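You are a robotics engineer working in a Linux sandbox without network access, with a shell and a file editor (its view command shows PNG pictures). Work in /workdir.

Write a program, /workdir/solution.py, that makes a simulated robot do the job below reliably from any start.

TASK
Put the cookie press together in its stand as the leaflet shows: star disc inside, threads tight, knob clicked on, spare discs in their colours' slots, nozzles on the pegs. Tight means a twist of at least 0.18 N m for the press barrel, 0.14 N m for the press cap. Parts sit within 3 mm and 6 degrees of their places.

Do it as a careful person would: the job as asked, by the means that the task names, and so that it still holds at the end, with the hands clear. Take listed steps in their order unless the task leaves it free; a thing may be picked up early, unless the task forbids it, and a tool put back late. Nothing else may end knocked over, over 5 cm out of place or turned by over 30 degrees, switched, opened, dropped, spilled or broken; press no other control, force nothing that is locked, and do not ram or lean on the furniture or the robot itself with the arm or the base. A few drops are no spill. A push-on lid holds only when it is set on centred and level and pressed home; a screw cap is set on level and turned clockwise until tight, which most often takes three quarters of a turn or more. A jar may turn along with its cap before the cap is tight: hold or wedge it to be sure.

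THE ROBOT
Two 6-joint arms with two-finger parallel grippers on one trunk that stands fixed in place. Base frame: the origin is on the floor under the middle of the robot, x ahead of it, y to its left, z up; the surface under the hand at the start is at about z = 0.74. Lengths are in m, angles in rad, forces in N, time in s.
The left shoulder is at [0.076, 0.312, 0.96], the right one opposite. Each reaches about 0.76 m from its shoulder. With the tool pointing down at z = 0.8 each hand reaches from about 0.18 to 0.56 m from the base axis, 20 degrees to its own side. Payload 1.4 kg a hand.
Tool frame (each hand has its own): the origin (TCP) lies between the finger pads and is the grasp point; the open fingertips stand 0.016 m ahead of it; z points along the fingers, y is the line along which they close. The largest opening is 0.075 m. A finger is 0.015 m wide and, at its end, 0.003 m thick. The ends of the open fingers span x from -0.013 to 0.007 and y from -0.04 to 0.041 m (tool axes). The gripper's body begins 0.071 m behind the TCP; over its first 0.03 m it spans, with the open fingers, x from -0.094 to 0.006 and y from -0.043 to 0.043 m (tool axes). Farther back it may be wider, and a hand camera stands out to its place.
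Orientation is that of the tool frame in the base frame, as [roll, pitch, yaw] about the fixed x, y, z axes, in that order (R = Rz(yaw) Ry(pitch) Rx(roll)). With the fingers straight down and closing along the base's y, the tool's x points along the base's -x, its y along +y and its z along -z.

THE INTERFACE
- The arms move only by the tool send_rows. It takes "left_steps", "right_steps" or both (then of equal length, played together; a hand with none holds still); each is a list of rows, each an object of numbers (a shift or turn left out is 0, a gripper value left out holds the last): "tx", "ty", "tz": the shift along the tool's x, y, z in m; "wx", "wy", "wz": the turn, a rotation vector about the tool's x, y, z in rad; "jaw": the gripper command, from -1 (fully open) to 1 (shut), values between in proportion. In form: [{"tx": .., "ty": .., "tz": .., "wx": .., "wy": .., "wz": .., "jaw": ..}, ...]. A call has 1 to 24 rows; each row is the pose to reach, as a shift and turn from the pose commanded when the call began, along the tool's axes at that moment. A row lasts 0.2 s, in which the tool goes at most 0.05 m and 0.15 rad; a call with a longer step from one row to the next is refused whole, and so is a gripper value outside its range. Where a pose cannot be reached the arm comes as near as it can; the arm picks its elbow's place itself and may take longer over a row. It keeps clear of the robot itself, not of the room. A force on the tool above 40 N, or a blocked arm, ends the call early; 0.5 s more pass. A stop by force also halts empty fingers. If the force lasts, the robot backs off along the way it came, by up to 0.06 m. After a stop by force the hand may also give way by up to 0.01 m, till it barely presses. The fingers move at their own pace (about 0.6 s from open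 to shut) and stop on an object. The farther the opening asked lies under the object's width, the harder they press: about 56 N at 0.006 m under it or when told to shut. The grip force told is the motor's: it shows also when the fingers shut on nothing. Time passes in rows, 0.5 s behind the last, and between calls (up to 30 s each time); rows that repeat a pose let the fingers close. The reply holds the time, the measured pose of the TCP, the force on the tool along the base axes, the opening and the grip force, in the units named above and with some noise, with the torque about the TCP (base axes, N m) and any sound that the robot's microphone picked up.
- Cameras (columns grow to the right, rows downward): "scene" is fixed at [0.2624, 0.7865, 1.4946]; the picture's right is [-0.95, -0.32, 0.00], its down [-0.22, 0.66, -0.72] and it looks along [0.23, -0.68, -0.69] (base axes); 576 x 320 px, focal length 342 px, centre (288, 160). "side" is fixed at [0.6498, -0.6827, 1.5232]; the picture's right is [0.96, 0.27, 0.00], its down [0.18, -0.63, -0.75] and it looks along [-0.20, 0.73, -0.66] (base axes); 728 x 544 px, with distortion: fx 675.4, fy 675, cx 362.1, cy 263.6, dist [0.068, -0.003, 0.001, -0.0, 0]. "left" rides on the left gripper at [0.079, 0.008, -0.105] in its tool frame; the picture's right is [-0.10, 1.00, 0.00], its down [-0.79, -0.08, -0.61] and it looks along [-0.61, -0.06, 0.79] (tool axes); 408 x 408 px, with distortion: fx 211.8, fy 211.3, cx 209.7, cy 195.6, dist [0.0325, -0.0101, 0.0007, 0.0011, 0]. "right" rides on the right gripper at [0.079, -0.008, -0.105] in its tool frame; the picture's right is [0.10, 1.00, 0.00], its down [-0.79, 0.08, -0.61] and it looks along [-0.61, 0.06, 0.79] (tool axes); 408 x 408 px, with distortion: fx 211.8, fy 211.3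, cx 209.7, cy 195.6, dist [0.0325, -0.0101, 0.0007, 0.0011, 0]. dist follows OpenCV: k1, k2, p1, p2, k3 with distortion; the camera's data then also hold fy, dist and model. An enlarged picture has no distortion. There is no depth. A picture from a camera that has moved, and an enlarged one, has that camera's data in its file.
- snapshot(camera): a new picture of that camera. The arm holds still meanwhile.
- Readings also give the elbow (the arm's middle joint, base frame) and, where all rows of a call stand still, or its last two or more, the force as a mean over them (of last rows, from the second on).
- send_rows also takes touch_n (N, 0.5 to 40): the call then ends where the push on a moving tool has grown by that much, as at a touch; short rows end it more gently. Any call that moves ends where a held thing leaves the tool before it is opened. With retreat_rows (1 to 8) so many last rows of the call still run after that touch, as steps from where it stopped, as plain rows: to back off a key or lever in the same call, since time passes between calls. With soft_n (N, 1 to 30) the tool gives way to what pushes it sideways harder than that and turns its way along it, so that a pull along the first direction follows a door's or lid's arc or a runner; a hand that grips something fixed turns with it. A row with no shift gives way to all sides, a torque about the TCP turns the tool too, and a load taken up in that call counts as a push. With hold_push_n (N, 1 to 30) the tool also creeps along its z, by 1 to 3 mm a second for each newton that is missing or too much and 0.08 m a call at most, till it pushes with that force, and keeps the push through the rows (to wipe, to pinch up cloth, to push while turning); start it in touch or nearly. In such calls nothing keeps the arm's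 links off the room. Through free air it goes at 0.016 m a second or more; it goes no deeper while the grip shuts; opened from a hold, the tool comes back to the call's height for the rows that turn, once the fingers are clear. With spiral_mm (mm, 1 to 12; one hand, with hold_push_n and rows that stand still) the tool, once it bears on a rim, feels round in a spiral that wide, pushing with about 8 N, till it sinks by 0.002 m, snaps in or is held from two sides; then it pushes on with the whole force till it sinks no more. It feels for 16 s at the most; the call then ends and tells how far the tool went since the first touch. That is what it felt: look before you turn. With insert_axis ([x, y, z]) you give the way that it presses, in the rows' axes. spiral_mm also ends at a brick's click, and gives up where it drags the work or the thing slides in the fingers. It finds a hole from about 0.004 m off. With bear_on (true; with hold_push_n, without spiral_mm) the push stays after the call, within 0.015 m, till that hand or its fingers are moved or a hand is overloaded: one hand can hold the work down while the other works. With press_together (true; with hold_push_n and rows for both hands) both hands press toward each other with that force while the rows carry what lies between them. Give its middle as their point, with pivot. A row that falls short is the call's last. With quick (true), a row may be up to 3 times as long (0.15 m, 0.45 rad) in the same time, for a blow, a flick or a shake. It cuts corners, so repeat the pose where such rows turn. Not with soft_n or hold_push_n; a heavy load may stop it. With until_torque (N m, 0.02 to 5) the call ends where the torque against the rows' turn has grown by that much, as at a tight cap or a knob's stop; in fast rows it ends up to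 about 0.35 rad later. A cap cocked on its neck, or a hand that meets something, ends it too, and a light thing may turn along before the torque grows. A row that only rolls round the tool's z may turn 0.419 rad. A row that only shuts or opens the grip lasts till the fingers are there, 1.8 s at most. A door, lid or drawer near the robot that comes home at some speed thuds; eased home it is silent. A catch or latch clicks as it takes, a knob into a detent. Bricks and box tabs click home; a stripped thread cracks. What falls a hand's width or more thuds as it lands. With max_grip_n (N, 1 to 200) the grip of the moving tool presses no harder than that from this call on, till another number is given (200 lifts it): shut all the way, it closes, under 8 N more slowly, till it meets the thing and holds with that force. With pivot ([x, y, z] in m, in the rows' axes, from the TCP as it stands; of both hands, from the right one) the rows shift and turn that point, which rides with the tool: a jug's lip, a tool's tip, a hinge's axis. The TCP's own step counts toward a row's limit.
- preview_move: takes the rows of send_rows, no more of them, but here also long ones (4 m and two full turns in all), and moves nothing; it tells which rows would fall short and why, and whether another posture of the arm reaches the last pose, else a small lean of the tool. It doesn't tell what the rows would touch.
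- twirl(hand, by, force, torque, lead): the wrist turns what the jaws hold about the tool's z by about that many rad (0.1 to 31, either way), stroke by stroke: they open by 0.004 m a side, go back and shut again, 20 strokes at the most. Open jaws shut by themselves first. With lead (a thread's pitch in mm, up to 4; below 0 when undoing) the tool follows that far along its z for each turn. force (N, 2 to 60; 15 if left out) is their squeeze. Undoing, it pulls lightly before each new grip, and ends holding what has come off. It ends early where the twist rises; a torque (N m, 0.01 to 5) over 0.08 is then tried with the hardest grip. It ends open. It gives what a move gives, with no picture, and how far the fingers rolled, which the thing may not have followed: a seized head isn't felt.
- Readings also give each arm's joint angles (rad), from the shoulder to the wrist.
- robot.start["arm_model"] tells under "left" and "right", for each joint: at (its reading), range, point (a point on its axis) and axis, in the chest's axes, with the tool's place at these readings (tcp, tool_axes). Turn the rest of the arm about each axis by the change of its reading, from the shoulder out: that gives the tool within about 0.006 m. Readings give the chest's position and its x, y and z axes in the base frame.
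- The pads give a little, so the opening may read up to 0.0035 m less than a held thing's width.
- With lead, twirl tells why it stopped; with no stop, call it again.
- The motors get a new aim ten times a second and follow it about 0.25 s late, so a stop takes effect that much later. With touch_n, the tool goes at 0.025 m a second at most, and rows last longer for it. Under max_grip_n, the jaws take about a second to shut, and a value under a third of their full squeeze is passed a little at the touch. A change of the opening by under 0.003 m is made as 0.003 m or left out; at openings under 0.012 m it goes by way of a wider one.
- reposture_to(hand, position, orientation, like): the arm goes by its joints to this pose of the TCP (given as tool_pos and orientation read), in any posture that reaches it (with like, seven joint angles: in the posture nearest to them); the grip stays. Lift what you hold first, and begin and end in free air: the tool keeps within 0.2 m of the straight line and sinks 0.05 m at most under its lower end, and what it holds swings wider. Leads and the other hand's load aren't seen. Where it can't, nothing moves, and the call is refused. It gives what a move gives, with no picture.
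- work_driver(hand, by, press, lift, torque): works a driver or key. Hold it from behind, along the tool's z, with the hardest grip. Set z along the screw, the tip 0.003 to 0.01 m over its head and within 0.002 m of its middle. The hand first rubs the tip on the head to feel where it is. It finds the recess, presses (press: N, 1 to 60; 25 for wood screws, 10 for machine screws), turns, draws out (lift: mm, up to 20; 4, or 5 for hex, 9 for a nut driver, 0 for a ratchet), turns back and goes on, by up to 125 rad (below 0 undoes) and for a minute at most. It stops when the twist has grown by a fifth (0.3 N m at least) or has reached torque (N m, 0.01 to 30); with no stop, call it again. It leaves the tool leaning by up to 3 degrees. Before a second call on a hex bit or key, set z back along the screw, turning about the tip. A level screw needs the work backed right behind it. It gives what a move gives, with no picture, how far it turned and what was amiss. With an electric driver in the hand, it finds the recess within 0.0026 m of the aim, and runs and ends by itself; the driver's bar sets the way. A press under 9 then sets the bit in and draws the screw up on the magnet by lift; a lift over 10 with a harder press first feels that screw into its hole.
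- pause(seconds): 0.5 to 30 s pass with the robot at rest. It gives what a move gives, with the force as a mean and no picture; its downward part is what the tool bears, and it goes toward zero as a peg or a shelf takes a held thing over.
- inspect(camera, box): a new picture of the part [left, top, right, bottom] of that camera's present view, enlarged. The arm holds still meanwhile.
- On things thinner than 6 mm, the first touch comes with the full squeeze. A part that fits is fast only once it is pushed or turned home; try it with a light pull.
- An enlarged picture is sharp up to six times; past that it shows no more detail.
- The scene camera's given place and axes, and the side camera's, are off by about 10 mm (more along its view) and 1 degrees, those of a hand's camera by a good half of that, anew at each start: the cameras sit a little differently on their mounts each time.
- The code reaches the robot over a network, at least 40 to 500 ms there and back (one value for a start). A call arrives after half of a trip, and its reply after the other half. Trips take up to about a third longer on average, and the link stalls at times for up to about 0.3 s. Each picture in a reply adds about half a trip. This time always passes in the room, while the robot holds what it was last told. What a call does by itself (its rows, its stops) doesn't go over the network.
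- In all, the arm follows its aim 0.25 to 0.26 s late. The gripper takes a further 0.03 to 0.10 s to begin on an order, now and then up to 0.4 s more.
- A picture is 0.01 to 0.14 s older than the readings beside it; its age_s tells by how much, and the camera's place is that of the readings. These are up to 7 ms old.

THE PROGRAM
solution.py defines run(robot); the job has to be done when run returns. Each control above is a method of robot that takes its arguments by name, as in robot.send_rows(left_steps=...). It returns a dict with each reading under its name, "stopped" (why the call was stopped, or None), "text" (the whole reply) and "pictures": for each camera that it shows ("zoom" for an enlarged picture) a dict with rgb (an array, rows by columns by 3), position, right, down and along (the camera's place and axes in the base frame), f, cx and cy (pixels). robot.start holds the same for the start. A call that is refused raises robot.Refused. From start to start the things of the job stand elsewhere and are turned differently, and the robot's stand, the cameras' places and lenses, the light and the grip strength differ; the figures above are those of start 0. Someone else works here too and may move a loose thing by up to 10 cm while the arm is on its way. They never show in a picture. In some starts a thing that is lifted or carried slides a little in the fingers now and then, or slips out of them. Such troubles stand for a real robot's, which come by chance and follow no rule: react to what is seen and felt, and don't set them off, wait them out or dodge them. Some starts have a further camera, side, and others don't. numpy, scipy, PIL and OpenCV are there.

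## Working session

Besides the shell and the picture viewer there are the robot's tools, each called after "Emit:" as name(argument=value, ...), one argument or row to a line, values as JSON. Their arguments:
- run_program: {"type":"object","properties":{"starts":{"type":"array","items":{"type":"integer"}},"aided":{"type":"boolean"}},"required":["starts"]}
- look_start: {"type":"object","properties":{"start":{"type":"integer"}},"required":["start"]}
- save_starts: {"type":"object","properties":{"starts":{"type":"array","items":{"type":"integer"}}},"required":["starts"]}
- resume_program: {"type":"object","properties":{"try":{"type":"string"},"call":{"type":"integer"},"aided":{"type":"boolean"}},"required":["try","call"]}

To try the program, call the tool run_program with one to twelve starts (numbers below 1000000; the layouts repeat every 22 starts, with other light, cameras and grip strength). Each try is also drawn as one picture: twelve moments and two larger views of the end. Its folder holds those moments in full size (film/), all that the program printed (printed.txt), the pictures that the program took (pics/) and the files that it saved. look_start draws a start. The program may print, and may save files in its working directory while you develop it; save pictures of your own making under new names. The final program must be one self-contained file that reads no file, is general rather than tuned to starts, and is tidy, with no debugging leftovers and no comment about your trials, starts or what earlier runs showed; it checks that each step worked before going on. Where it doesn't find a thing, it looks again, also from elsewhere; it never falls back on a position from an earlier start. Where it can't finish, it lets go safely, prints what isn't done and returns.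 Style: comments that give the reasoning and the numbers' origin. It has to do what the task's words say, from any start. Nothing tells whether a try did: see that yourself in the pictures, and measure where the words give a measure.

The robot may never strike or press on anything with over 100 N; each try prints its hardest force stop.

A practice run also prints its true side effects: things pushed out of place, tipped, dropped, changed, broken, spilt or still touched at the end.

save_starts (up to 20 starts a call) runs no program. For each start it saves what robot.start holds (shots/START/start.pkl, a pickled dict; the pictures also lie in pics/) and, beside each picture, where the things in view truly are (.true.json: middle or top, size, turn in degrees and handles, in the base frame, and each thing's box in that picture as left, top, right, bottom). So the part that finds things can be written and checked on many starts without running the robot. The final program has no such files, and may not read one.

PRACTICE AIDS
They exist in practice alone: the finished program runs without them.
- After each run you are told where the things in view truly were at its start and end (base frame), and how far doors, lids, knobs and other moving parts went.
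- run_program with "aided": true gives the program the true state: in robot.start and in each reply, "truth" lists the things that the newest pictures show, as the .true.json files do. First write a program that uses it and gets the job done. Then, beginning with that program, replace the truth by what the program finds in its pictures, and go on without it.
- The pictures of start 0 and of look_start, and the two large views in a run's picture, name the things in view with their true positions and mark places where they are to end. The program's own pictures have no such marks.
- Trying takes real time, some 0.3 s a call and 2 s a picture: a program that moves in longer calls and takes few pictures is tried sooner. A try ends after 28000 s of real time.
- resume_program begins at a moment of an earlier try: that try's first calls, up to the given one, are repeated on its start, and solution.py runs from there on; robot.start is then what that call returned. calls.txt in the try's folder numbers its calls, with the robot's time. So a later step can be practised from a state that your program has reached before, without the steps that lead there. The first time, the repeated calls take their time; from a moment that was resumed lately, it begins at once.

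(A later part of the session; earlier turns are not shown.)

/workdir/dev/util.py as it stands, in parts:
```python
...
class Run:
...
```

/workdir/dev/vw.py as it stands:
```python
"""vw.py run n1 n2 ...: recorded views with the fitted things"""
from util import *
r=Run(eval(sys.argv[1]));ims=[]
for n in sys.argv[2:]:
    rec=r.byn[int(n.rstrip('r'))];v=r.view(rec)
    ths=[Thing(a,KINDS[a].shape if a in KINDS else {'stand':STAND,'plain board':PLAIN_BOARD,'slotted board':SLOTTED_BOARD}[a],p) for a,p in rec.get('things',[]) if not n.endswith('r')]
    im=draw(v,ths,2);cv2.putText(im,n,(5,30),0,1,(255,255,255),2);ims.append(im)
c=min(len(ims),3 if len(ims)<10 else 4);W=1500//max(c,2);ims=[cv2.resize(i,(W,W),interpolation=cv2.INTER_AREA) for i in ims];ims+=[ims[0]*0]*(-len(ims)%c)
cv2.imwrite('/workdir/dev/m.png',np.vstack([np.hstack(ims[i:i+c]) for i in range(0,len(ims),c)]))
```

```bash
cd /workdir/dev; cat > t35.py <<'E'
from pt import *
for key,a,b,s in (((33,49),733,744,'right'),((33,51),406,412,'left')):
    r=Run(key)
    for i,nm,k,rep in r.log:
        if a<=i<=b and nm!='inspect': print(i,nm,{x:(len(y),y[-1].get('jaw')) if isinstance(y,list) and isinstance(y[0],dict) else y for x,y in k.items() if x not in('position','orientation','like')},*[(rep[f'{h}_gripper_width'],rep[f'{h}_gripper_force']) for h in('left','right')],[l for l in rep['text'].split('\n') if 'heard' in l])
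E
python3 t35.py; python3 vw.py "(33,49)" 716 719 726; cp m.png /tmp/a.png; python3 vw.py "(33,51)" 398 409 507; python3 -c "
import cv2,numpy as np;cv2.imwrite('m.png',cv2.resize(np.vstack([cv2.imread('/tmp/a.png'),cv2.imread('m.png')]),None,fx=.8,fy=.8))"
```

```text
733 send_rows {'left_steps': (1, None)} (0.0354, 0.1) (0.0245, 13.8) []
734 send_rows {'left_steps': (1, 1.0), 'max_grip_n': 15} (0.024, 13.0) (0.0245, 13.1) []
735 send_rows {'left_steps': (2, None)} (0.024, 13.1) (0.0245, 13.1) []
737 reposture_to {'hand': 'left'} (0.024, 13.3) (0.0245, 13.0) []
738 send_rows {'left_steps': (1, 0.06666666666666654), 'max_grip_n': 200} (0.0348, 0.1) (0.0245, 13.0) []
739 send_rows {'left_steps': (8, None)} (0.0348, 0.0) (0.0245, 12.7) []
740 reposture_to {'hand': 'right'} (0.0348, 0.1) (0.0245, 13.6) []
741 send_rows {'right_steps': (6, None)} (0.0348, 0.0) (0.0245, 12.9) []
742 send_rows {'left_steps': (20, None)} (0.0348, 0.1) (0.0245, 13.3) []
743 send_rows {'right_steps': (17, None)} (0.0348, 0.2) (0.0, 33.9) ['heard: thud']
744 reposture_to {'hand': 'right'} (0.0348, 0.0) (0.0, 33.8) []
406 send_rows {'left_steps': (1, 1.0), 'max_grip_n': 15} (0.0246, 11.0) (0.0, 43.5) []
407 send_rows {'left_steps': (2, None)} (0.0246, 11.0) (0.0, 43.6) []
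408 send_rows {'left_steps': (6, None)} (0.0246, 10.6) (0.0, 43.3) []
410 send_rows {'left_steps': (24, None)} (0.0042, 0.0) (0.0, 43.7) []
411 reposture_to {'hand': 'left'} (0.0, 19.9) (0.0, 43.4) []
412 send_rows {'left_steps': (9, None)} (0.0, 19.7) (0.0, 43.4) []
```

View /workdir/dev/m.png

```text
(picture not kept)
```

```bash
cd /workdir; ls; wc -l src/*.py
```

```text
dev
pics
runs
shots
solution.py
src
src_032
start0
   119 src/00_head.py
   212 src/10_shapes.py
    86 src/15_parts.py
   224 src/20_vision.py
   379 src/30_arm.py
    92 src/35_kinds.py
   161 src/40_bench.py
   103 src/45_calibration.py
   192 src/50_survey.py
   146 src/60_planner.py
    76 src/65_eyes.py
   194 src/70_hands.py
   233 src/80_job.py
  2217 total
```

```bash
cd /workdir; cat src/00_head.py src/30_arm.py
```

```text
"""Put the cookie press together in its stand, in the order of the leaflet."""
import itertools
from collections import Counter
from contextlib import suppress
from dataclasses import dataclass
from functools import cached_property

import cv2
import numpy as np
from scipy.optimize import least_squares
from scipy.sparse.csgraph import dijkstra
from scipy.spatial import ConvexHull
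from scipy.spatial.transform import Rotation

MM = 1e-3
DEG = np.pi / 180
TABLE = 0.74  # height of the table top, from the robot's description
UP = np.array([0.0, 0.0, 1.0])


class Setback(Exception):
    """A step did not work out; it may be worth another go."""


# --------------------------------------------------------------------------
# Poses. All are 4x4 matrices, and all helpers also take stacks of them.
# --------------------------------------------------------------------------

def unit(v):
    return v / np.maximum(np.linalg.norm(v, axis=-1, keepdims=True), 1e-12)


def dot(a, b):
    return np.einsum("...i,...i", a, b)


def shift(x=0.0, y=0.0, z=0.0):
    pose = np.tile(np.eye(4), np.broadcast(x, y, z).shape + (1, 1))
    pose[..., 0, 3], pose[..., 1, 3], pose[..., 2, 3] = x, y, z
    return pose


def plane_turn(i, j, angle):
    pose = np.tile(np.eye(4), np.shape(angle) + (1, 1))
    pose[..., i, i] = pose[..., j, j] = np.cos(angle)
    pose[..., j, i] = np.sin(angle)
    pose[..., i, j] = -np.sin(angle)
    return pose


def rx(angle):
    return plane_turn(1, 2, angle)


def ry(angle):
    return plane_turn(2, 0, angle)


def rz(angle):
    return plane_turn(0, 1, angle)


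def inverse(pose):
    return np.linalg.inv(pose)


def rotate(pose, vectors):
    return vectors @ np.swapaxes(pose[..., :3, :3], -1, -2)


def carry(pose, points):
    """Points given in a pose's frame, in the frame that the pose is in."""
    points = np.asarray(points, float)
    origin = pose[..., :3, 3] if points.ndim == 1 else pose[..., None, :3, 3]
    return rotate(pose, points) + origin


def nudge(pose, step):
    """The pose shifted by step[:3] and turned about its origin by step[3:]."""
    step = np.asarray(step, float)
    turn = Rotation.from_rotvec(step[..., 3:]).as_matrix()
    moved = np.broadcast_to(pose, np.broadcast_shapes(pose.shape, turn.shape[:-2] + (4, 4))).copy()
    moved[..., :3, :3] = turn @ pose[..., :3, :3]
    moved[..., :3, 3] += step[..., :3]
    return moved


def step_between(start, end):
    """The step that nudges one pose onto another."""
    turn = Rotation.from_matrix(end[..., :3, :3] @ np.swapaxes(start[..., :3, :3], -1, -2))
    return np.concatenate([end[..., :3, 3] - start[..., :3, 3], turn.as_rotvec()], axis=-1)


def about(pivot):
    """Matrix from a step that turns about a pivot to the same step about the origin."""
    matrix = np.eye(6)
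    matrix[:3, 3:] = np.cross(np.eye(3), pivot)
    return matrix


def swing(a, b):
    """Rotation vector of the shortest turn from direction a to direction b."""
    axis = np.cross(a, b)
    return unit(axis) * np.arctan2(np.linalg.norm(axis, axis=-1), dot(a, b))[..., None]


def angle_between(a, b):
    return np.arccos(np.clip(dot(unit(a), unit(b)), -1, 1))


def heading(pose):
    return np.arctan2(pose[..., 1, 0], pose[..., 0, 0])


def spread(across, height, tilt, spin):
    """Standard deviations of a pose, from millimetres and degrees."""
    return np.array([across * MM, across * MM, height * MM, tilt * DEG, tilt * DEG, spin * DEG])


# --------------------------------------------------------------------------
# The arms.
# --------------------------------------------------------------------------

JOINTS = [0, 1, 3, 4, 5, 6]  # the readings hold a dummy third joint
# Link lengths as in robot.start["arm_model"], with the arm stretched ahead.
SHOULDER, UPPER_ARM, FOREARM, WRIST = 0.02, 0.264, (0.245, 0.06), 0.0741
FLANGE = shift(0.1662, 0, -0.044) @ ry(np.pi / 2)
STIFFNESS = np.array([80.0, 80, 80, 10, 10, 10])  # N m/rad: force read per lag
# How far friction keeps each moving joint behind its aim: as a rule, and at most.
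FRICTION = np.array([0.11, 0.62, 0.45, 0.27, 0.2, 0.2]) * DEG
MOST_FRICTION = np.array([0.45, 1.2, 1.1, 0.9, 0.7, 0.7]) * DEG
FLEX = 0.4 * MM  # m/N by which a pressing hand is read lower than it is
OPEN, EMPTY = 0.075, 0.5 * MM  # the widest opening, and less than a held disc reads
PADS = np.array([0, 0, 10 * MM])  # where the fingers touch a part, in the tool's frame
# Postures that hold a camera 0.4 m over the table's near edge, looking ahead and down.
# At the outer one an arm is out of the other's way.
INNER_LOOKOUT, OUTER_LOOKOUT = np.radians([(34, 0, 84, 81, 102, 50), (-29, -5, 88, 80, 75, -36)])


def finger_shape(side):
    """A finger about its pad: a 12 mm tip that widens backward and thickens."""
    sections = [(16, -7, 0, 2.5), (-12, -34, 0, 7), (-40, -62, 1, 19), (-54, -96, 2, 27), (-78, -96, 2, 30)]
    rings = [[(x, side * y, z) for x in (6.5, back) for y in (inner, outer)]
             for z, back, inner, outer in sections]
    return Shape([Solid(a + b) for a, b in zip(rings, rings[1:])])


def finger_outline(width):
    """Both fingers' silhouette as the hand's own camera sees it."""
    corners = np.array([(6, 24, -50), (6, 6.5, -12), (6, 2, 16), (6, 0, 16), (-6, 0, 16), (-45, 1, -24)])
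    rows = []
    for side in (-1, 1):
        line = (corners + (0, width / MM / 2, 0)) * (1, side, 1)
        for a, b, count in zip(line, line[1:], (10, 14, 4, 8, 16)):
            points = strew(a, b, np.linalg.norm(b - a) / count)
            rows.append(edge_rows(points, unit(b - a), np.eye(3)[0], np.eye(3)[0]))
    return Shape([prism(rectangle(1, 1), 0, 1)], rows)


FINGERS = {side: finger_shape(side) for side in (-1, 1)}
PALM = Shape([prism(rectangle(102, 92, -45), -96, -68), turned([(31, -205), (31, -96)], x=-44),
              prism(rectangle(24, 36, -85), -115, -96),
              prism(rectangle(90, 26, 30), -127, -114),  # the camera's stalk
              Solid([(85 + x, y, -115 + z) for x, z in polygon(21, 8) for y in (-23, 23)])])
WRIST_MOTOR = Shape([turned([(34, 30), (34, 100)], x=74), prism(rectangle(80, 76, 5), -36, 75)])
FOREARM_TUBE = Shape([Solid([(x, y, z + dz) for x, z in ((-30, 0), (60, 60), (245, 60))
                             for y, dz in polygon(38, 8)])])
UPPER_TUBE = Shape([turned([(45, 0), (45, 300)])])


def hand_at(tool, width):
    return [*(Thing("finger", FINGERS[side], tool @ shift(y=side * width / 2)) for side in (-1, 1)),
            Thing("palm", PALM, tool)]


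class Kinematics:
    """Where a hand truly is, given its joint readings.

    The readings are off by a shift and turn of the arm's foot, an offset in
    each joint and the links' sag; the camera sits a little off on its mount.
    `errors` holds all these; they are fitted to sightings of the stand.
    """

    DOUBT = np.r_[spread(15, 15, 0.5, 0.5), np.array([1.5, 2, 2, 4, 4, 5]) * DEG,
                  np.full(4, 0.6 * DEG), spread(0.4, 0.4, 0.5, 0.5)]

    def __init__(self, model, chest):
        self.mount = np.eye(4)  # the camera in the tool's frame
        self.foot = shift(*model["point"][0][:2]) @ shift(*chest)
        self.sense = np.sign(model["axis"][0][2])  # the arms mirror each other
        self.limits = np.array(model["range"])[JOINTS]
        self.set_errors(np.zeros(len(self.DOUBT)))

    def set_errors(self, errors):
        self.errors = errors
        self.skew = nudge(np.eye(4), errors[16:])
        self.trim(np.eye(4))

    def trim(self, correction):
        """Correct what the model leaves unexplained, for postures near the present one."""
        self.base = correction @ nudge(self.foot, self.errors[:6]) @ inverse(self.foot)

    def chain(self, q):
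        """Frames of the upper arm, forearm, wrist and tool, as they are read."""
        q = np.moveaxis(q, -1, 0)
        upper = self.foot @ rz(self.sense * q[0]) @ shift(SHOULDER) @ ry(q[1])
        fore = upper @ shift(z=UPPER_ARM) @ ry(q[2] - np.pi / 2)
        wrist = fore @ shift(FOREARM[0], 0, FOREARM[1]) @ ry(q[3])
        tool = wrist @ shift(WRIST) @ rz(self.sense * (np.pi / 2 - q[4])) @ rx(self.sense * q[5]) @ FLANGE
        return upper, fore, wrist, tool

    def unchain(self, tool):
        """The readings, elbow up, at which the tool is read at a pose, or NaN."""
        hand = inverse(self.foot) @ tool @ inverse(FLANGE)
        x, y, z = np.moveaxis(hand[..., :3, 3], -1, 0)
        slew = np.arctan2(y, x)
        hand = rz(-slew) @ hand
        pitch = np.arctan2(-hand[..., 2, 0], hand[..., 0, 0])
        out, up = np.hypot(x, y) - SHOULDER - WRIST * np.cos(pitch), z + WRIST * np.sin(pitch)
        forearm = np.hypot(*FOREARM)
        cosine = (out ** 2 + up ** 2 - UPPER_ARM ** 2 - forearm ** 2) / (2 * UPPER_ARM * forearm)
        bend = np.arccos(np.where(np.abs(cosine) < 1, cosine, np.nan))
        shoulder = np.arctan2(out, up) - np.arctan2(forearm * np.sin(bend), UPPER_ARM + forearm * np.cos(bend))
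        elbow = bend + np.arctan2(FOREARM[1], FOREARM[0])
        return np.stack([self.sense * slew, shoulder, elbow, pitch - shoulder - elbow + np.pi / 2,
                         np.pi / 2 - self.sense * np.arcsin(hand[..., 1, 0].clip(-1, 1)),
                         self.sense * np.arctan2(-hand[..., 1, 2], hand[..., 1, 1])], axis=-1)

    def joint_errors(self, q):
        """Offsets, and sag in proportion to the weight's lever about each joint."""
        fore = q[..., 1] + q[..., 2] - np.pi / 2
        pitch = fore + q[..., 3]
        hand = np.cos(pitch) * (0.6 + 0.4 * np.sin(q[..., 4]))
        elbow = 0.78 * np.cos(fore - 0.24) + 0.22 * hand
        shoulder = np.sin(q[..., 1]) + 0.7 * elbow
        sideways = np.sin(pitch) * np.cos(q[..., 4])
        levers = np.stack([0 * hand, shoulder - 1, elbow - 0.8, hand - 0.4, sideways, 0 * hand], axis=-1)
        return self.errors[6:12] + levers * np.r_[0, self.errors[12:16], 0]

    def links(self, q):
        return [self.base @ frame for frame in self.chain(q + self.joint_errors(q))]

    def tool(self, q):
        return self.links(q)[-1]

    def camera(self, q):
        return self.tool(q) @ self.skew @ self.mount

    def solve(self, tool):
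        """The readings at which the tool truly has a pose, or NaN."""
        true = q = self.unchain(inverse(self.base) @ tool)
        for _ in range(3):
            q = true - self.joint_errors(q)
        return q

    def slack(self, q):
        """Angle left to the nearest joint limit or to a stretched elbow."""
        room = np.minimum(q - self.limits[:, 0], self.limits[:, 1] - q).min(-1)
        # The elbow is straight at 0.24 rad; the wrist locks at its fifth joint's ends.
        room = np.minimum(room, np.minimum(q[..., 2] - 0.5, 1.3 - np.abs(q[..., 4] - np.pi / 2)))
        return np.nan_to_num(room, nan=-1.0)

    def jacobian(self, q, point=(0, 0, 0), as_read=False):
        postures = q + np.vstack([np.zeros(6), 1e-5 * np.eye(6)])
        poses = (self.chain(postures)[-1] if as_read else self.tool(postures)) @ shift(*point)
        return step_between(poses[0], poses[1:]).T * 1e5


def leading(path):
    """The aims that take the joints along a path, against their friction."""
    return path[1:] + (np.diff(path, axis=0) / (0.07 * DEG)).clip(-1, 1) * FRICTION


def camera_pose(picture):
    pose = shift(*picture["position"])
    pose[:3, :3] = Rotation.from_matrix(np.c_[picture["right"], picture["down"], picture["along"]]).as_matrix()
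    return pose


class Arm:
    """One arm: its readings, its moves and its camera."""

    def __init__(self, robot, side, readings):
        self.robot, self.side, self.readings = robot, side, readings
        self.picture = robot.start["pictures"][side]
        self.model = Kinematics(robot.start["arm_model"][side], readings["chest position"])
        self.given_mount = inverse(self.model.chain(self.q)[-1]) @ camera_pose(self.picture)
        self.model.mount = self.given_mount
        self.aim = self.q  # the joint angles last commanded
        self.aim_known = False
        self.lag = np.zeros(6)  # where each joint stands within its friction's slack
        self.held = None  # a Thing, its pose in the tool's frame
        self.sounds = ""

    def reading(self, name):
        return np.array(self.readings[f"{self.side}_{name}"], float)

    def call(self, control, **arguments):
        reply = getattr(self.robot, control)(**arguments)
        self.readings.update(reply)
        self.sounds += reply["text"].partition("heard:")[2]
        return reply

    @property
    def q(self):
        """Joint angles; the tool's position is read more finely than they are."""
        coarse = self.reading("joint angles")[JOINTS]
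        rates = self.model.jacobian(coarse, as_read=True)[:3]
        miss = self.reading("tool_pos") - self.model.chain(coarse)[-1][:3, 3]
        return coarse + rates.T @ np.linalg.solve(rates @ rates.T + 0.03 * np.eye(3), miss)

    @property
    def tool(self):
        return self.model.tool(self.q)

    @property
    def width(self):
        return float(self.reading("gripper_width"))

    @property
    def load(self):
        """The held part, in the base frame."""
        return self.held.at(self.tool @ self.held.pose)

    def body(self, q=None, width=None):
        """The arm's links as things, the fingers first."""
        upper, fore, wrist, tool = self.model.links(self.q if q is None else q)
        return [*hand_at(tool, self.width if width is None else width), Thing("wrist", WRIST_MOTOR, wrist),
                Thing("forearm", FOREARM_TUBE, fore), Thing("upper arm", UPPER_TUBE, upper)]

    def clearance(self, postures, width, obstacles, held=None):
        """Room about the arm in each posture, beyond what its shapes may be off by."""
        upper, fore, wrist, tool = self.model.links(postures)
        groups = [(tool, FINGERS[side], shift(y=side * width / 2), 0) for side in (-1, 1)]
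        groups += [(tool, PALM, np.eye(4), 3 * MM), (wrist, WRIST_MOTOR, np.eye(4), 8 * MM),
                   (fore, FOREARM_TUBE, np.eye(4), 8 * MM)]
        groups += [(tool, held.shape, held.pose, 0)] if held else []
        rooms = [room_about(shape, frames @ pose, obstacles) - allowance for frames, shape, pose, allowance in groups]
        # The robot refuses to bring a hand within 70 mm of its upper arm's axis.
        palm = carry(inverse(upper) @ tool, PALM.corners)
        palm[..., 2] -= palm[..., 2].clip(0, UPPER_ARM)
        return np.min([*rooms, np.linalg.norm(palm, axis=2).min(1) - 70 * MM], axis=0)

    def send(self, aims, width=None, **options):
        """Command one set of joint angles per row. Returns the last reply."""
        if np.isnan(aims).any():
            raise Setback(f"the {self.side} arm is stretched out")
        for first in range(0, len(aims), 24):
            batch = np.array(aims[first:first + 24])
            poses = inverse(self.model.chain(self.aim)[-1]) @ self.model.chain(batch)[-1]
            rows = [dict(zip(("tx", "ty", "tz", "wx", "wy", "wz"), step))
                    for step in step_between(np.eye(4), poses).tolist()]
            if width is not None:
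                for row in rows:
                    row["jaw"] = float(np.clip(1 - 2 * width / OPEN, -1, 1))
            reply = self.call("send_rows", **{f"{self.side}_steps": rows}, **options)
            for aim in batch:
                self.aim, self.lag = aim, (self.lag + aim - self.aim).clip(-FRICTION, FRICTION)
            if reply["stopped"] or "out of reach" in reply["text"]:
                self.aim, self.aim_known = self.q, False
                raise Setback(f"the {self.side} arm was stopped: {reply['stopped'] or 'out of reach'}")
        return reply

    def pin_aim(self):
        """Rows count from the commanded pose, so after a stop set it outright."""
        if not self.aim_known:
            aim = self.q
            pose = self.model.chain(aim)[-1]
            self.call("reposture_to", hand=self.side, position=pose[:3, 3].tolist(),
                      orientation=Rotation.from_matrix(pose[:3, :3]).as_euler("xyz").tolist(),
                      like=np.insert(aim, 2, 0).tolist())
            self.aim, self.aim_known, self.lag = aim, True, np.zeros(6)

    def paced(self, corners, stride):
        """Rows along a joint path, none longer than `stride` (or 3 rad per metre of it)."""
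        if np.isnan(corners).any():
            return corners
        fine = np.vstack([corners[:1], *(np.linspace(a, b, 21)[1:] for a, b in zip(corners, corners[1:]))])
        tools = self.model.chain(fine)[-1]
        steps = step_between(tools[:-1], tools[1:])
        lengths = np.max([np.linalg.norm(steps[:, :3], axis=1), np.linalg.norm(steps[:, 3:], axis=1) / 3,
                          np.abs(np.diff(fine, axis=0)).max(1) / 4], axis=0)
        run = np.r_[0, np.cumsum(lengths + 1e-9)]
        # The soft arm swings after a sudden stop, so the last rows get shorter.
        strides = [min(stride, 4 * MM)]
        while sum(strides) < run[-1]:
            strides.insert(0, min(stride, 2.5 * strides[0]))
        marks = np.cumsum(strides) * run[-1] / sum(strides)
        return np.stack([np.interp(marks, run, joint) for joint in fine.T], axis=1)

    def follow(self, corners, stride, width=None):
        """Run along a joint path through free air."""
        self.pin_aim()
        self.send(self.paced(np.vstack([self.aim, leading(corners)]), stride), width)

    def joint_rates(self):
        """How the joints' aims change with a commanded shift."""
        return np.linalg.inv(self.model.jacobian(self.aim, as_read=True))[:, :3]

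    def send_shifts(self, shifts, **options):
        """Command shifts from the present aim, and no turn.

        Commands are resolved to about half a degree, so that any turn jolts
        the joints by millimetres; a plain shift is good to half a millimetre.
        """
        return self.send(self.model.unchain(shift(*np.transpose(shifts)) @ self.model.chain(self.aim)[-1]), **options)

    def glide(self, offset, point, stride=8 * MM, **options):
        """Move a point of the hand along a straight line."""
        self.pin_aim()
        rates, joint_rates = self.model.jacobian(self.q, point)[:3], self.joint_rates()
        count = int(1.5 * np.linalg.norm(offset) / stride) + 1
        line = np.outer(1 - (1 - np.arange(1, count + 1) / count) ** 1.5, offset)
        shifts = line.copy()
        for _ in range(60):  # grow the commands till they have taken up the friction's slack
            lag = self.lag + shifts @ joint_rates.T
            shifts += 0.5 * (line - (lag - lag.clip(-FRICTION, FRICTION)) @ rates.T)
        return self.send_shifts(line + 0.8 * (shifts - line), **options)  # better short than past

    def miss(self, goal, point):
        """The way from a point of the hand to where it is at a goal pose."""
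        return carry(goal, point) - carry(self.tool, point)

    def held_back(self, point):
        """How far something other than the joints' friction keeps a point from its aim."""
        lead = self.aim - self.q
        return self.model.jacobian(self.q, point)[:3] @ (lead - lead.clip(-MOST_FRICTION, MOST_FRICTION))

    def creep(self, goal, point, way, stride=3 * MM, across=1.5 * MM):
        """Bring a point of the hand to a goal along a line, unless it meets something.

        The friction varies too much to be foreseen, so this goes in short
        steps, each of which mends the last. Returns the distance left.
        """
        nearest, idle = np.inf, 0
        while idle < 6:
            miss, held_back = self.miss(goal, point), self.held_back(point)
            left = miss @ way
            aside = miss - left * way
            off = np.linalg.norm(aside)
            distance = np.hypot(max(left, 0), off)
            nearest, idle = (distance, 0) if distance < nearest - 0.6 * MM else (nearest, idle + 1)
            note("  creep", round(left / MM, 1), aside / MM, held_back / MM)
            if held_back @ way > (3 * MM if idle else 9 * MM) or left < 1 * MM and off < across:
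                break
            ahead = min(max(left, 0), max(left / 2, 3 * MM), stride * np.clip(1.5 - off / stride, 0, 1))
            self.glide((ahead + held_back @ way) * way + 0.7 * unit(aside) * max(off - across / 4, 0) - held_back, point)
        return self.miss(goal, point) @ way

    def strain(self, q, push, point):
        """How far ahead to aim the joints, which are springs, to press a point down."""
        return self.model.jacobian(q, point)[2] * -push / STIFFNESS

    def relax(self):
        """Aim where the arm is, so that it does not spring when the fingers open."""
        self.aim_known = False
        self.pin_aim()

    def grip(self, squeeze):
        self.send([self.aim], 0.0, max_grip_n=squeeze)
        self.send([self.aim] * 2)

    def release(self, opening):
        self.send([self.aim], opening, max_grip_n=200)
        self.held = None

    def field(self):
        """What the camera would show now; for its geometry only."""
        return View(self.picture, self.model.camera(self.q))

    def look(self, points=None, margin=0.0, box=None, others=()):
        """An enlarged picture about some points, or of a box of pixels."""
        whole = self.field()
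        if box is None:
            pixels = whole.project(points).clip(0, whole.size)
            half = np.ptp(pixels, axis=0).max() / 2 + margin * whole.scale(points.mean(0))
            half = np.clip(half, whole.size[0] / 10, whole.size[0] / 2.2)
            middle = ((pixels.min(0) + pixels.max(0)) / 2).clip(half, whole.size - half)
            box = np.r_[middle - half, middle + half].clip(0, whole.size[0])
        picture = self.robot.inspect(camera=self.side, box=[float(edge) for edge in box])["pictures"]["zoom"]
        # The picture's pose is the freshest and finest reading of the arm.
        pose = camera_pose(picture) @ inverse(self.given_mount)
        self.readings[f"{self.side}_tool_pos"] = pose[:3, 3]
        self.readings[f"{self.side}_joint angles"] = np.insert(self.model.unchain(pose), 2, 0)
        return View(picture, self.model.camera(self.q), [*self.body()[:2], self.palm_front(), *others])

    def panorama(self, others):
        """The half of the picture that the fingers leave free, from eight enlarged tiles."""
        size = len(self.picture["rgb"])
        tile = 0.28 * size
        tiles = [self.look(box=(x, y, x + tile, y + tile), others=others)
                 for y in (0, 0.85 * tile) for x in np.linspace(0, 0.999 * size - tile, 4)]
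        return stitch(tiles)

    def palm_front(self):
        return Thing("palm", Shape(PALM.solids[:2]), self.tool)
```

```bash
cd /workdir; cat src/70_hands.py
```

```text
# --------------------------------------------------------------------------
# Handling: taking, passing, lowering, pressing and screwing.
# --------------------------------------------------------------------------

LIGHT, FIRM = 4, 34  # N to seat a loose part, and at most for a push fit (they take up to 25)


def hold_of(arm):
    return Hold(arm, Grip(inverse(arm.held.pose), arm.width))


class Hands:
    def __init__(self, bench, planner, eyes):
        self.bench, self.planner, self.eyes = bench, planner, eyes

    def close_on(self, hold, thing, tool):
        """Come up to a part, see where it is, and shut the fingers on it."""
        arm, grip, kind = hold.arm, hold.grip, KINDS[thing.name]
        self.bench.go(arm, arm.model.solve(tool @ STANDOFF), grip.opening)
        for short, stride, doubt in ((25 * MM, 8 * MM, spread(5, 2.5, 2, 5)), (0, 4 * MM, spread(1.5, 1.5, 1, 1))):
            seen = displaced(thing, kind.offset(thing, self.eyes.spot([arm], thing, doubt, 12 * MM)))
            thing, tool = seen, seen.pose @ inverse(thing.pose) @ tool
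            if np.linalg.norm(step_between(arm.tool, tool)[3:]) > 2.5 * DEG:
                arm.follow(np.array([arm.q, arm.model.solve(tool @ STANDOFF)]), 0.015)
            if arm.creep(tool @ shift(z=-short), PADS, tool[:3, 2], stride) > 4 * MM:
                raise Setback(f"the fingers met something at the {thing.name}")
        arm.grip(kind.squeeze)
        note("gripped", arm.width, grip.width, arm.reading("gripper_force"))
        if not max(grip.width - 4.5 * MM, EMPTY) < arm.width < grip.width + 2.5 * MM:
            arm.release(grip.opening)
            raise Setback(f"the fingers missed the {thing.name}")
        arm.held = thing.at(inverse(tool) @ thing.pose)

    def seize(self, hold, thing):
        self.bench.park(self.bench.other(hold.arm))
        hold.arm.model.trim(np.eye(4))
        self.close_on(hold, thing, hold.arm.model.tool(self.planner.stance(hold, thing)[0]))
        del self.bench.things[thing.name]

    def take(self, hold, thing):
        self.seize(hold, thing)
        hold.arm.glide(LIFT * UP, PADS)
        self.eyes.check_load(hold.arm)

    def let_go(self, arm):
        """Open the fingers a little and draw them back."""
        arm.relax()
        if arm.held and not self.bench.other(arm).held:
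            self.bench.things[arm.held.name] = arm.load
        arm.release(min(arm.width + PLAY, OPEN))
        arm.glide(rotate(arm.tool, STANDOFF[:3, 3]), PADS)

    def pass_over(self, giver, taker):
        self.bench.park(taker.arm)
        postures = self.planner.meeting(giver.arm.held.name, giver, taker)
        self.bench.go(giver.arm, postures[0])
        grip = inverse(giver.arm.model.tool(postures[0]) @ giver.arm.held.pose) @ taker.arm.model.tool(postures[1])
        self.eyes.check_load(giver.arm)
        self.close_on(taker, giver.arm.load, giver.arm.load.pose @ grip)
        self.let_go(giver.arm)
        self.bench.park(giver.arm)
        self.eyes.check_load(taker.arm)

    def set_down(self, arm, target):
        self.bench.park(self.bench.other(arm))
        tool = arm.model.tool(self.planner.stance(hold_of(arm), target)[0])
        self.bench.go(arm, arm.model.solve(shift(z=0.02) @ tool))
        arm.creep(shift(z=-6 * MM) @ tool, PADS, -UP)
        self.let_go(arm)

    def put_aside(self, arm):
        """Set the held part down on a bare spot, in a steady way if the grip allows it."""
        for tilt in (*KINDS[arm.held.name].steady, *range(0, 181, 30)):
            stops = self.planner.stops(arm.held.name, [tilt])
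            costs = [self.planner.stance(hold_of(arm), stop)[1] for stop in stops]
            if np.isfinite(costs).any():
                return self.set_down(arm, stops[np.argmin(costs)])
        raise Setback(f"no place to put the {arm.held.name} down")

    def show_barrel(self, arm):
        """Show the other camera both sides of the barrel that the fingers leave free, for its arrow."""
        helper, offers = self.bench.other(arm), self.planner.offers[arm][:600]
        self.bench.park(helper)
        offers = offers[arm.clearance(offers, OPEN, self.bench.obstacles(arm), arm.held) > TRANSIT_MARGIN]
        for sign in (1, -1):
            side = sign * unit(np.cross(arm.held.axis, (0, 1, 0)))
            sides = arm.model.tool(offers)[:, :3, :3] @ side
            self.bench.go(arm, offers[np.argmax(sides @ (0, helper.model.foot[1, 3], 0.3))])
            sense = self.eyes.arrow_from(arm.load, rotate(arm.tool, side))
            if sense:
                arm.held = arm.held if sense > 0 else upended(arm.held)
                return
        raise Setback("the barrel's arrow is not to be seen")

    def line_up(self, arm, goal, seat, guides):
        """Hold the part just over where it goes in. Returns the tool's goal and the part's leading point."""
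        self.bench.park(self.bench.other(arm))
        posture, _ = self.planner.stance(hold_of(arm), goal, seat.rise)
        entry = seat.entry * MM
        self.bench.go(arm, arm.model.solve(shift(z=entry + 0.018) @ arm.model.tool(posture)))
        self.eyes.watch(self.bench.other(arm), arm.load, [arm.q, posture])
        lowest = np.r_[goal.middle[:2], goal.corners[:, 2].min()]
        watchers = self.eyes.watching(arm.load)
        for attempt in range(4):
            for watcher in watchers if attempt == 0 else [arm]:
                self.eyes.register(watcher, goal.middle)
            if attempt == 0:  # the parts that it meets have some play
                sways = [self.eyes.spot(watchers, guide, spread(1, 1, 1, 2)).pose @ inverse(guide.pose) for guide in guides]
                aside = (np.mean([carry(sway, lowest + entry * UP) for sway in sways or [np.eye(4)]], 0) - lowest) * (1, 1, 0)
            self.eyes.check_load(arm, watchers)
            step = KINDS[goal.name].offset(arm.load, goal.at(shift(*aside) @ goal.pose))
            tool = displaced(arm.load, step).pose @ inverse(arm.held.pose)
            point = carry(inverse(tool), lowest + aside)
            note("askew", step / spread(1, 1, 1, 1), aside / MM, tr(goal.name))
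            if np.linalg.norm(step[3:]) > (1.3 + 0.5 * attempt) * DEG:
                self.bench.go(arm, arm.model.solve(shift(z=entry + 0.012) @ tool))
            elif attempt and np.linalg.norm(arm.miss(tool, point)[:2]) < 1 * MM:
                break
            arm.creep(shift(z=entry + 3 * MM) @ tool, point, -UP, 8 * MM, 0.8 * MM)
        return tool, point

    def press(self, arm, tool, point, most, snaps):
        """Push the part straight down from where it is, the harder the more it sticks.

        Returns whether it got home: with a snap, or to a standstill at its goal.
        """
        tool = shift(*-arm.miss(tool, point)[:2]) @ tool
        push, stuck, left, home = 0, 0, -arm.miss(tool, point)[2], False
        while push <= most and left > -6 * MM and not home:
            path = arm.model.solve(shift(z=-arm.miss(tool, point)[2] - np.array([0, 3 * MM])) @ tool)
            arm.send(arm.paced(np.array([arm.aim, leading(path)[0] + arm.strain(path[1], push, point)]), 0.01))
            before, left = left, FLEX * push - arm.miss(tool, point)[2]
            note("  push", push, left / MM, -arm.miss(tool, point) / MM, step_between(tool, arm.tool)[3:] / DEG, arm.reading("wrist_force"))
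            stuck = stuck + 1 if before - left < 1 * MM else 0
            push += 2 if stuck else -1 if before - left > 6 * MM and push else 0
            home = "snap" in arm.sounds if snaps else left < 2.5 * MM and stuck > 1 or left < -4 * MM
        arm.send(arm.paced(np.array([arm.aim, arm.model.solve(shift(z=left) @ tool)]), 0.01))
        return home

    def lower(self, arm, tool, point, seat):
        """Lower the part into its seat; where it catches on a rim, feel round for the way in."""
        arm.sounds = ""
        for radius in (0, 2 * MM, 3.5 * MM):
            if radius:
                angles, swell = np.arange(25) * np.pi / 4, np.sin(np.linspace(0, np.pi, 25)).clip(0) ** 0.5
                sway = shift(radius * swell * np.cos(angles), radius * swell * np.sin(angles), -arm.miss(tool, point)[2])
                path = arm.model.solve(sway @ tool)
                arm.send(leading(path) + arm.strain(path[0], 3, point))
            arm.creep(shift(z=min(seat.guided * MM, -arm.miss(tool, point)[2])) @ tool, point, -UP)
            if self.press(arm, tool, point, seat.push, seat.snaps):
                return True
        return False

    def stroke(self, arm, path, limit=np.inf):
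        """Turn notch by notch till the twist passes a limit. Returns the twists read."""
        twists = []
        while len(twists) < len(path) // 2 and max(twists, default=0) <= limit:
            notch = path[2 * len(twists):][:3]
            arm.send(leading(notch) + arm.strain(notch[0], 2 * np.isfinite(limit), PADS))  # 2 N make the thread take
            twists.append(arm.reading("torque")[2])
            note("  twist", twists[-1], arm.miss(arm.model.tool(notch[2]), PADS) / MM, arm.reading("wrist_force"))
        return twists

    def screw(self, thing, grips, twist):
        """Turn a part clockwise, stroke by stroke, till it resists with a twist."""
        arm, tools = self.planner.sweep(thing, grips)
        self.bench.park(self.bench.other(arm))
        self.bench.go(arm, arm.model.solve(tools[0] @ STANDOFF), OPEN)
        limit, resisted = None, False
        for _ in range(int(1000 * DEG / (len(tools) // 2 * NOTCH)) + 4):  # both threads take two turns
            seen = self.eyes.spot([arm], thing, spread(2, 2, 1.5, 0.1))
            path = arm.model.solve(shift(*seen.middle - thing.middle) @ tools)
            arm.creep(arm.model.tool(path[0]), PADS, tools[0, :3, 2], 8 * MM)
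            if limit is None:
                # A stroke with open fingers shows what the joints' friction adds to the
                # reading. The reading is good to 0.05 N m; go twice that beyond.
                twists = self.stroke(arm, path)
                limit = np.median(twists) + twist + 0.1
                note("free", np.array(twists) * 10)
            else:
                arm.grip(30)
                twists = self.stroke(arm, path, limit)
                note("stroke", np.array(twists) * 10, limit, arm.width, fresh(arm, thing.name, "ring"))
                # A jerk may fake the stop; the true one is met again after a new grip.
                if resisted and twists[-1] > limit:
                    return self.let_go(arm)
                resisted = twists[-1] > limit
                if resisted:
                    arm.relax()
                arm.release(OPEN)
            arm.follow(np.vstack([arm.q, path[:2 * len(twists):4][::-1]]), 0.04)
        raise Setback(f"the {thing.name} does not get tight")
```

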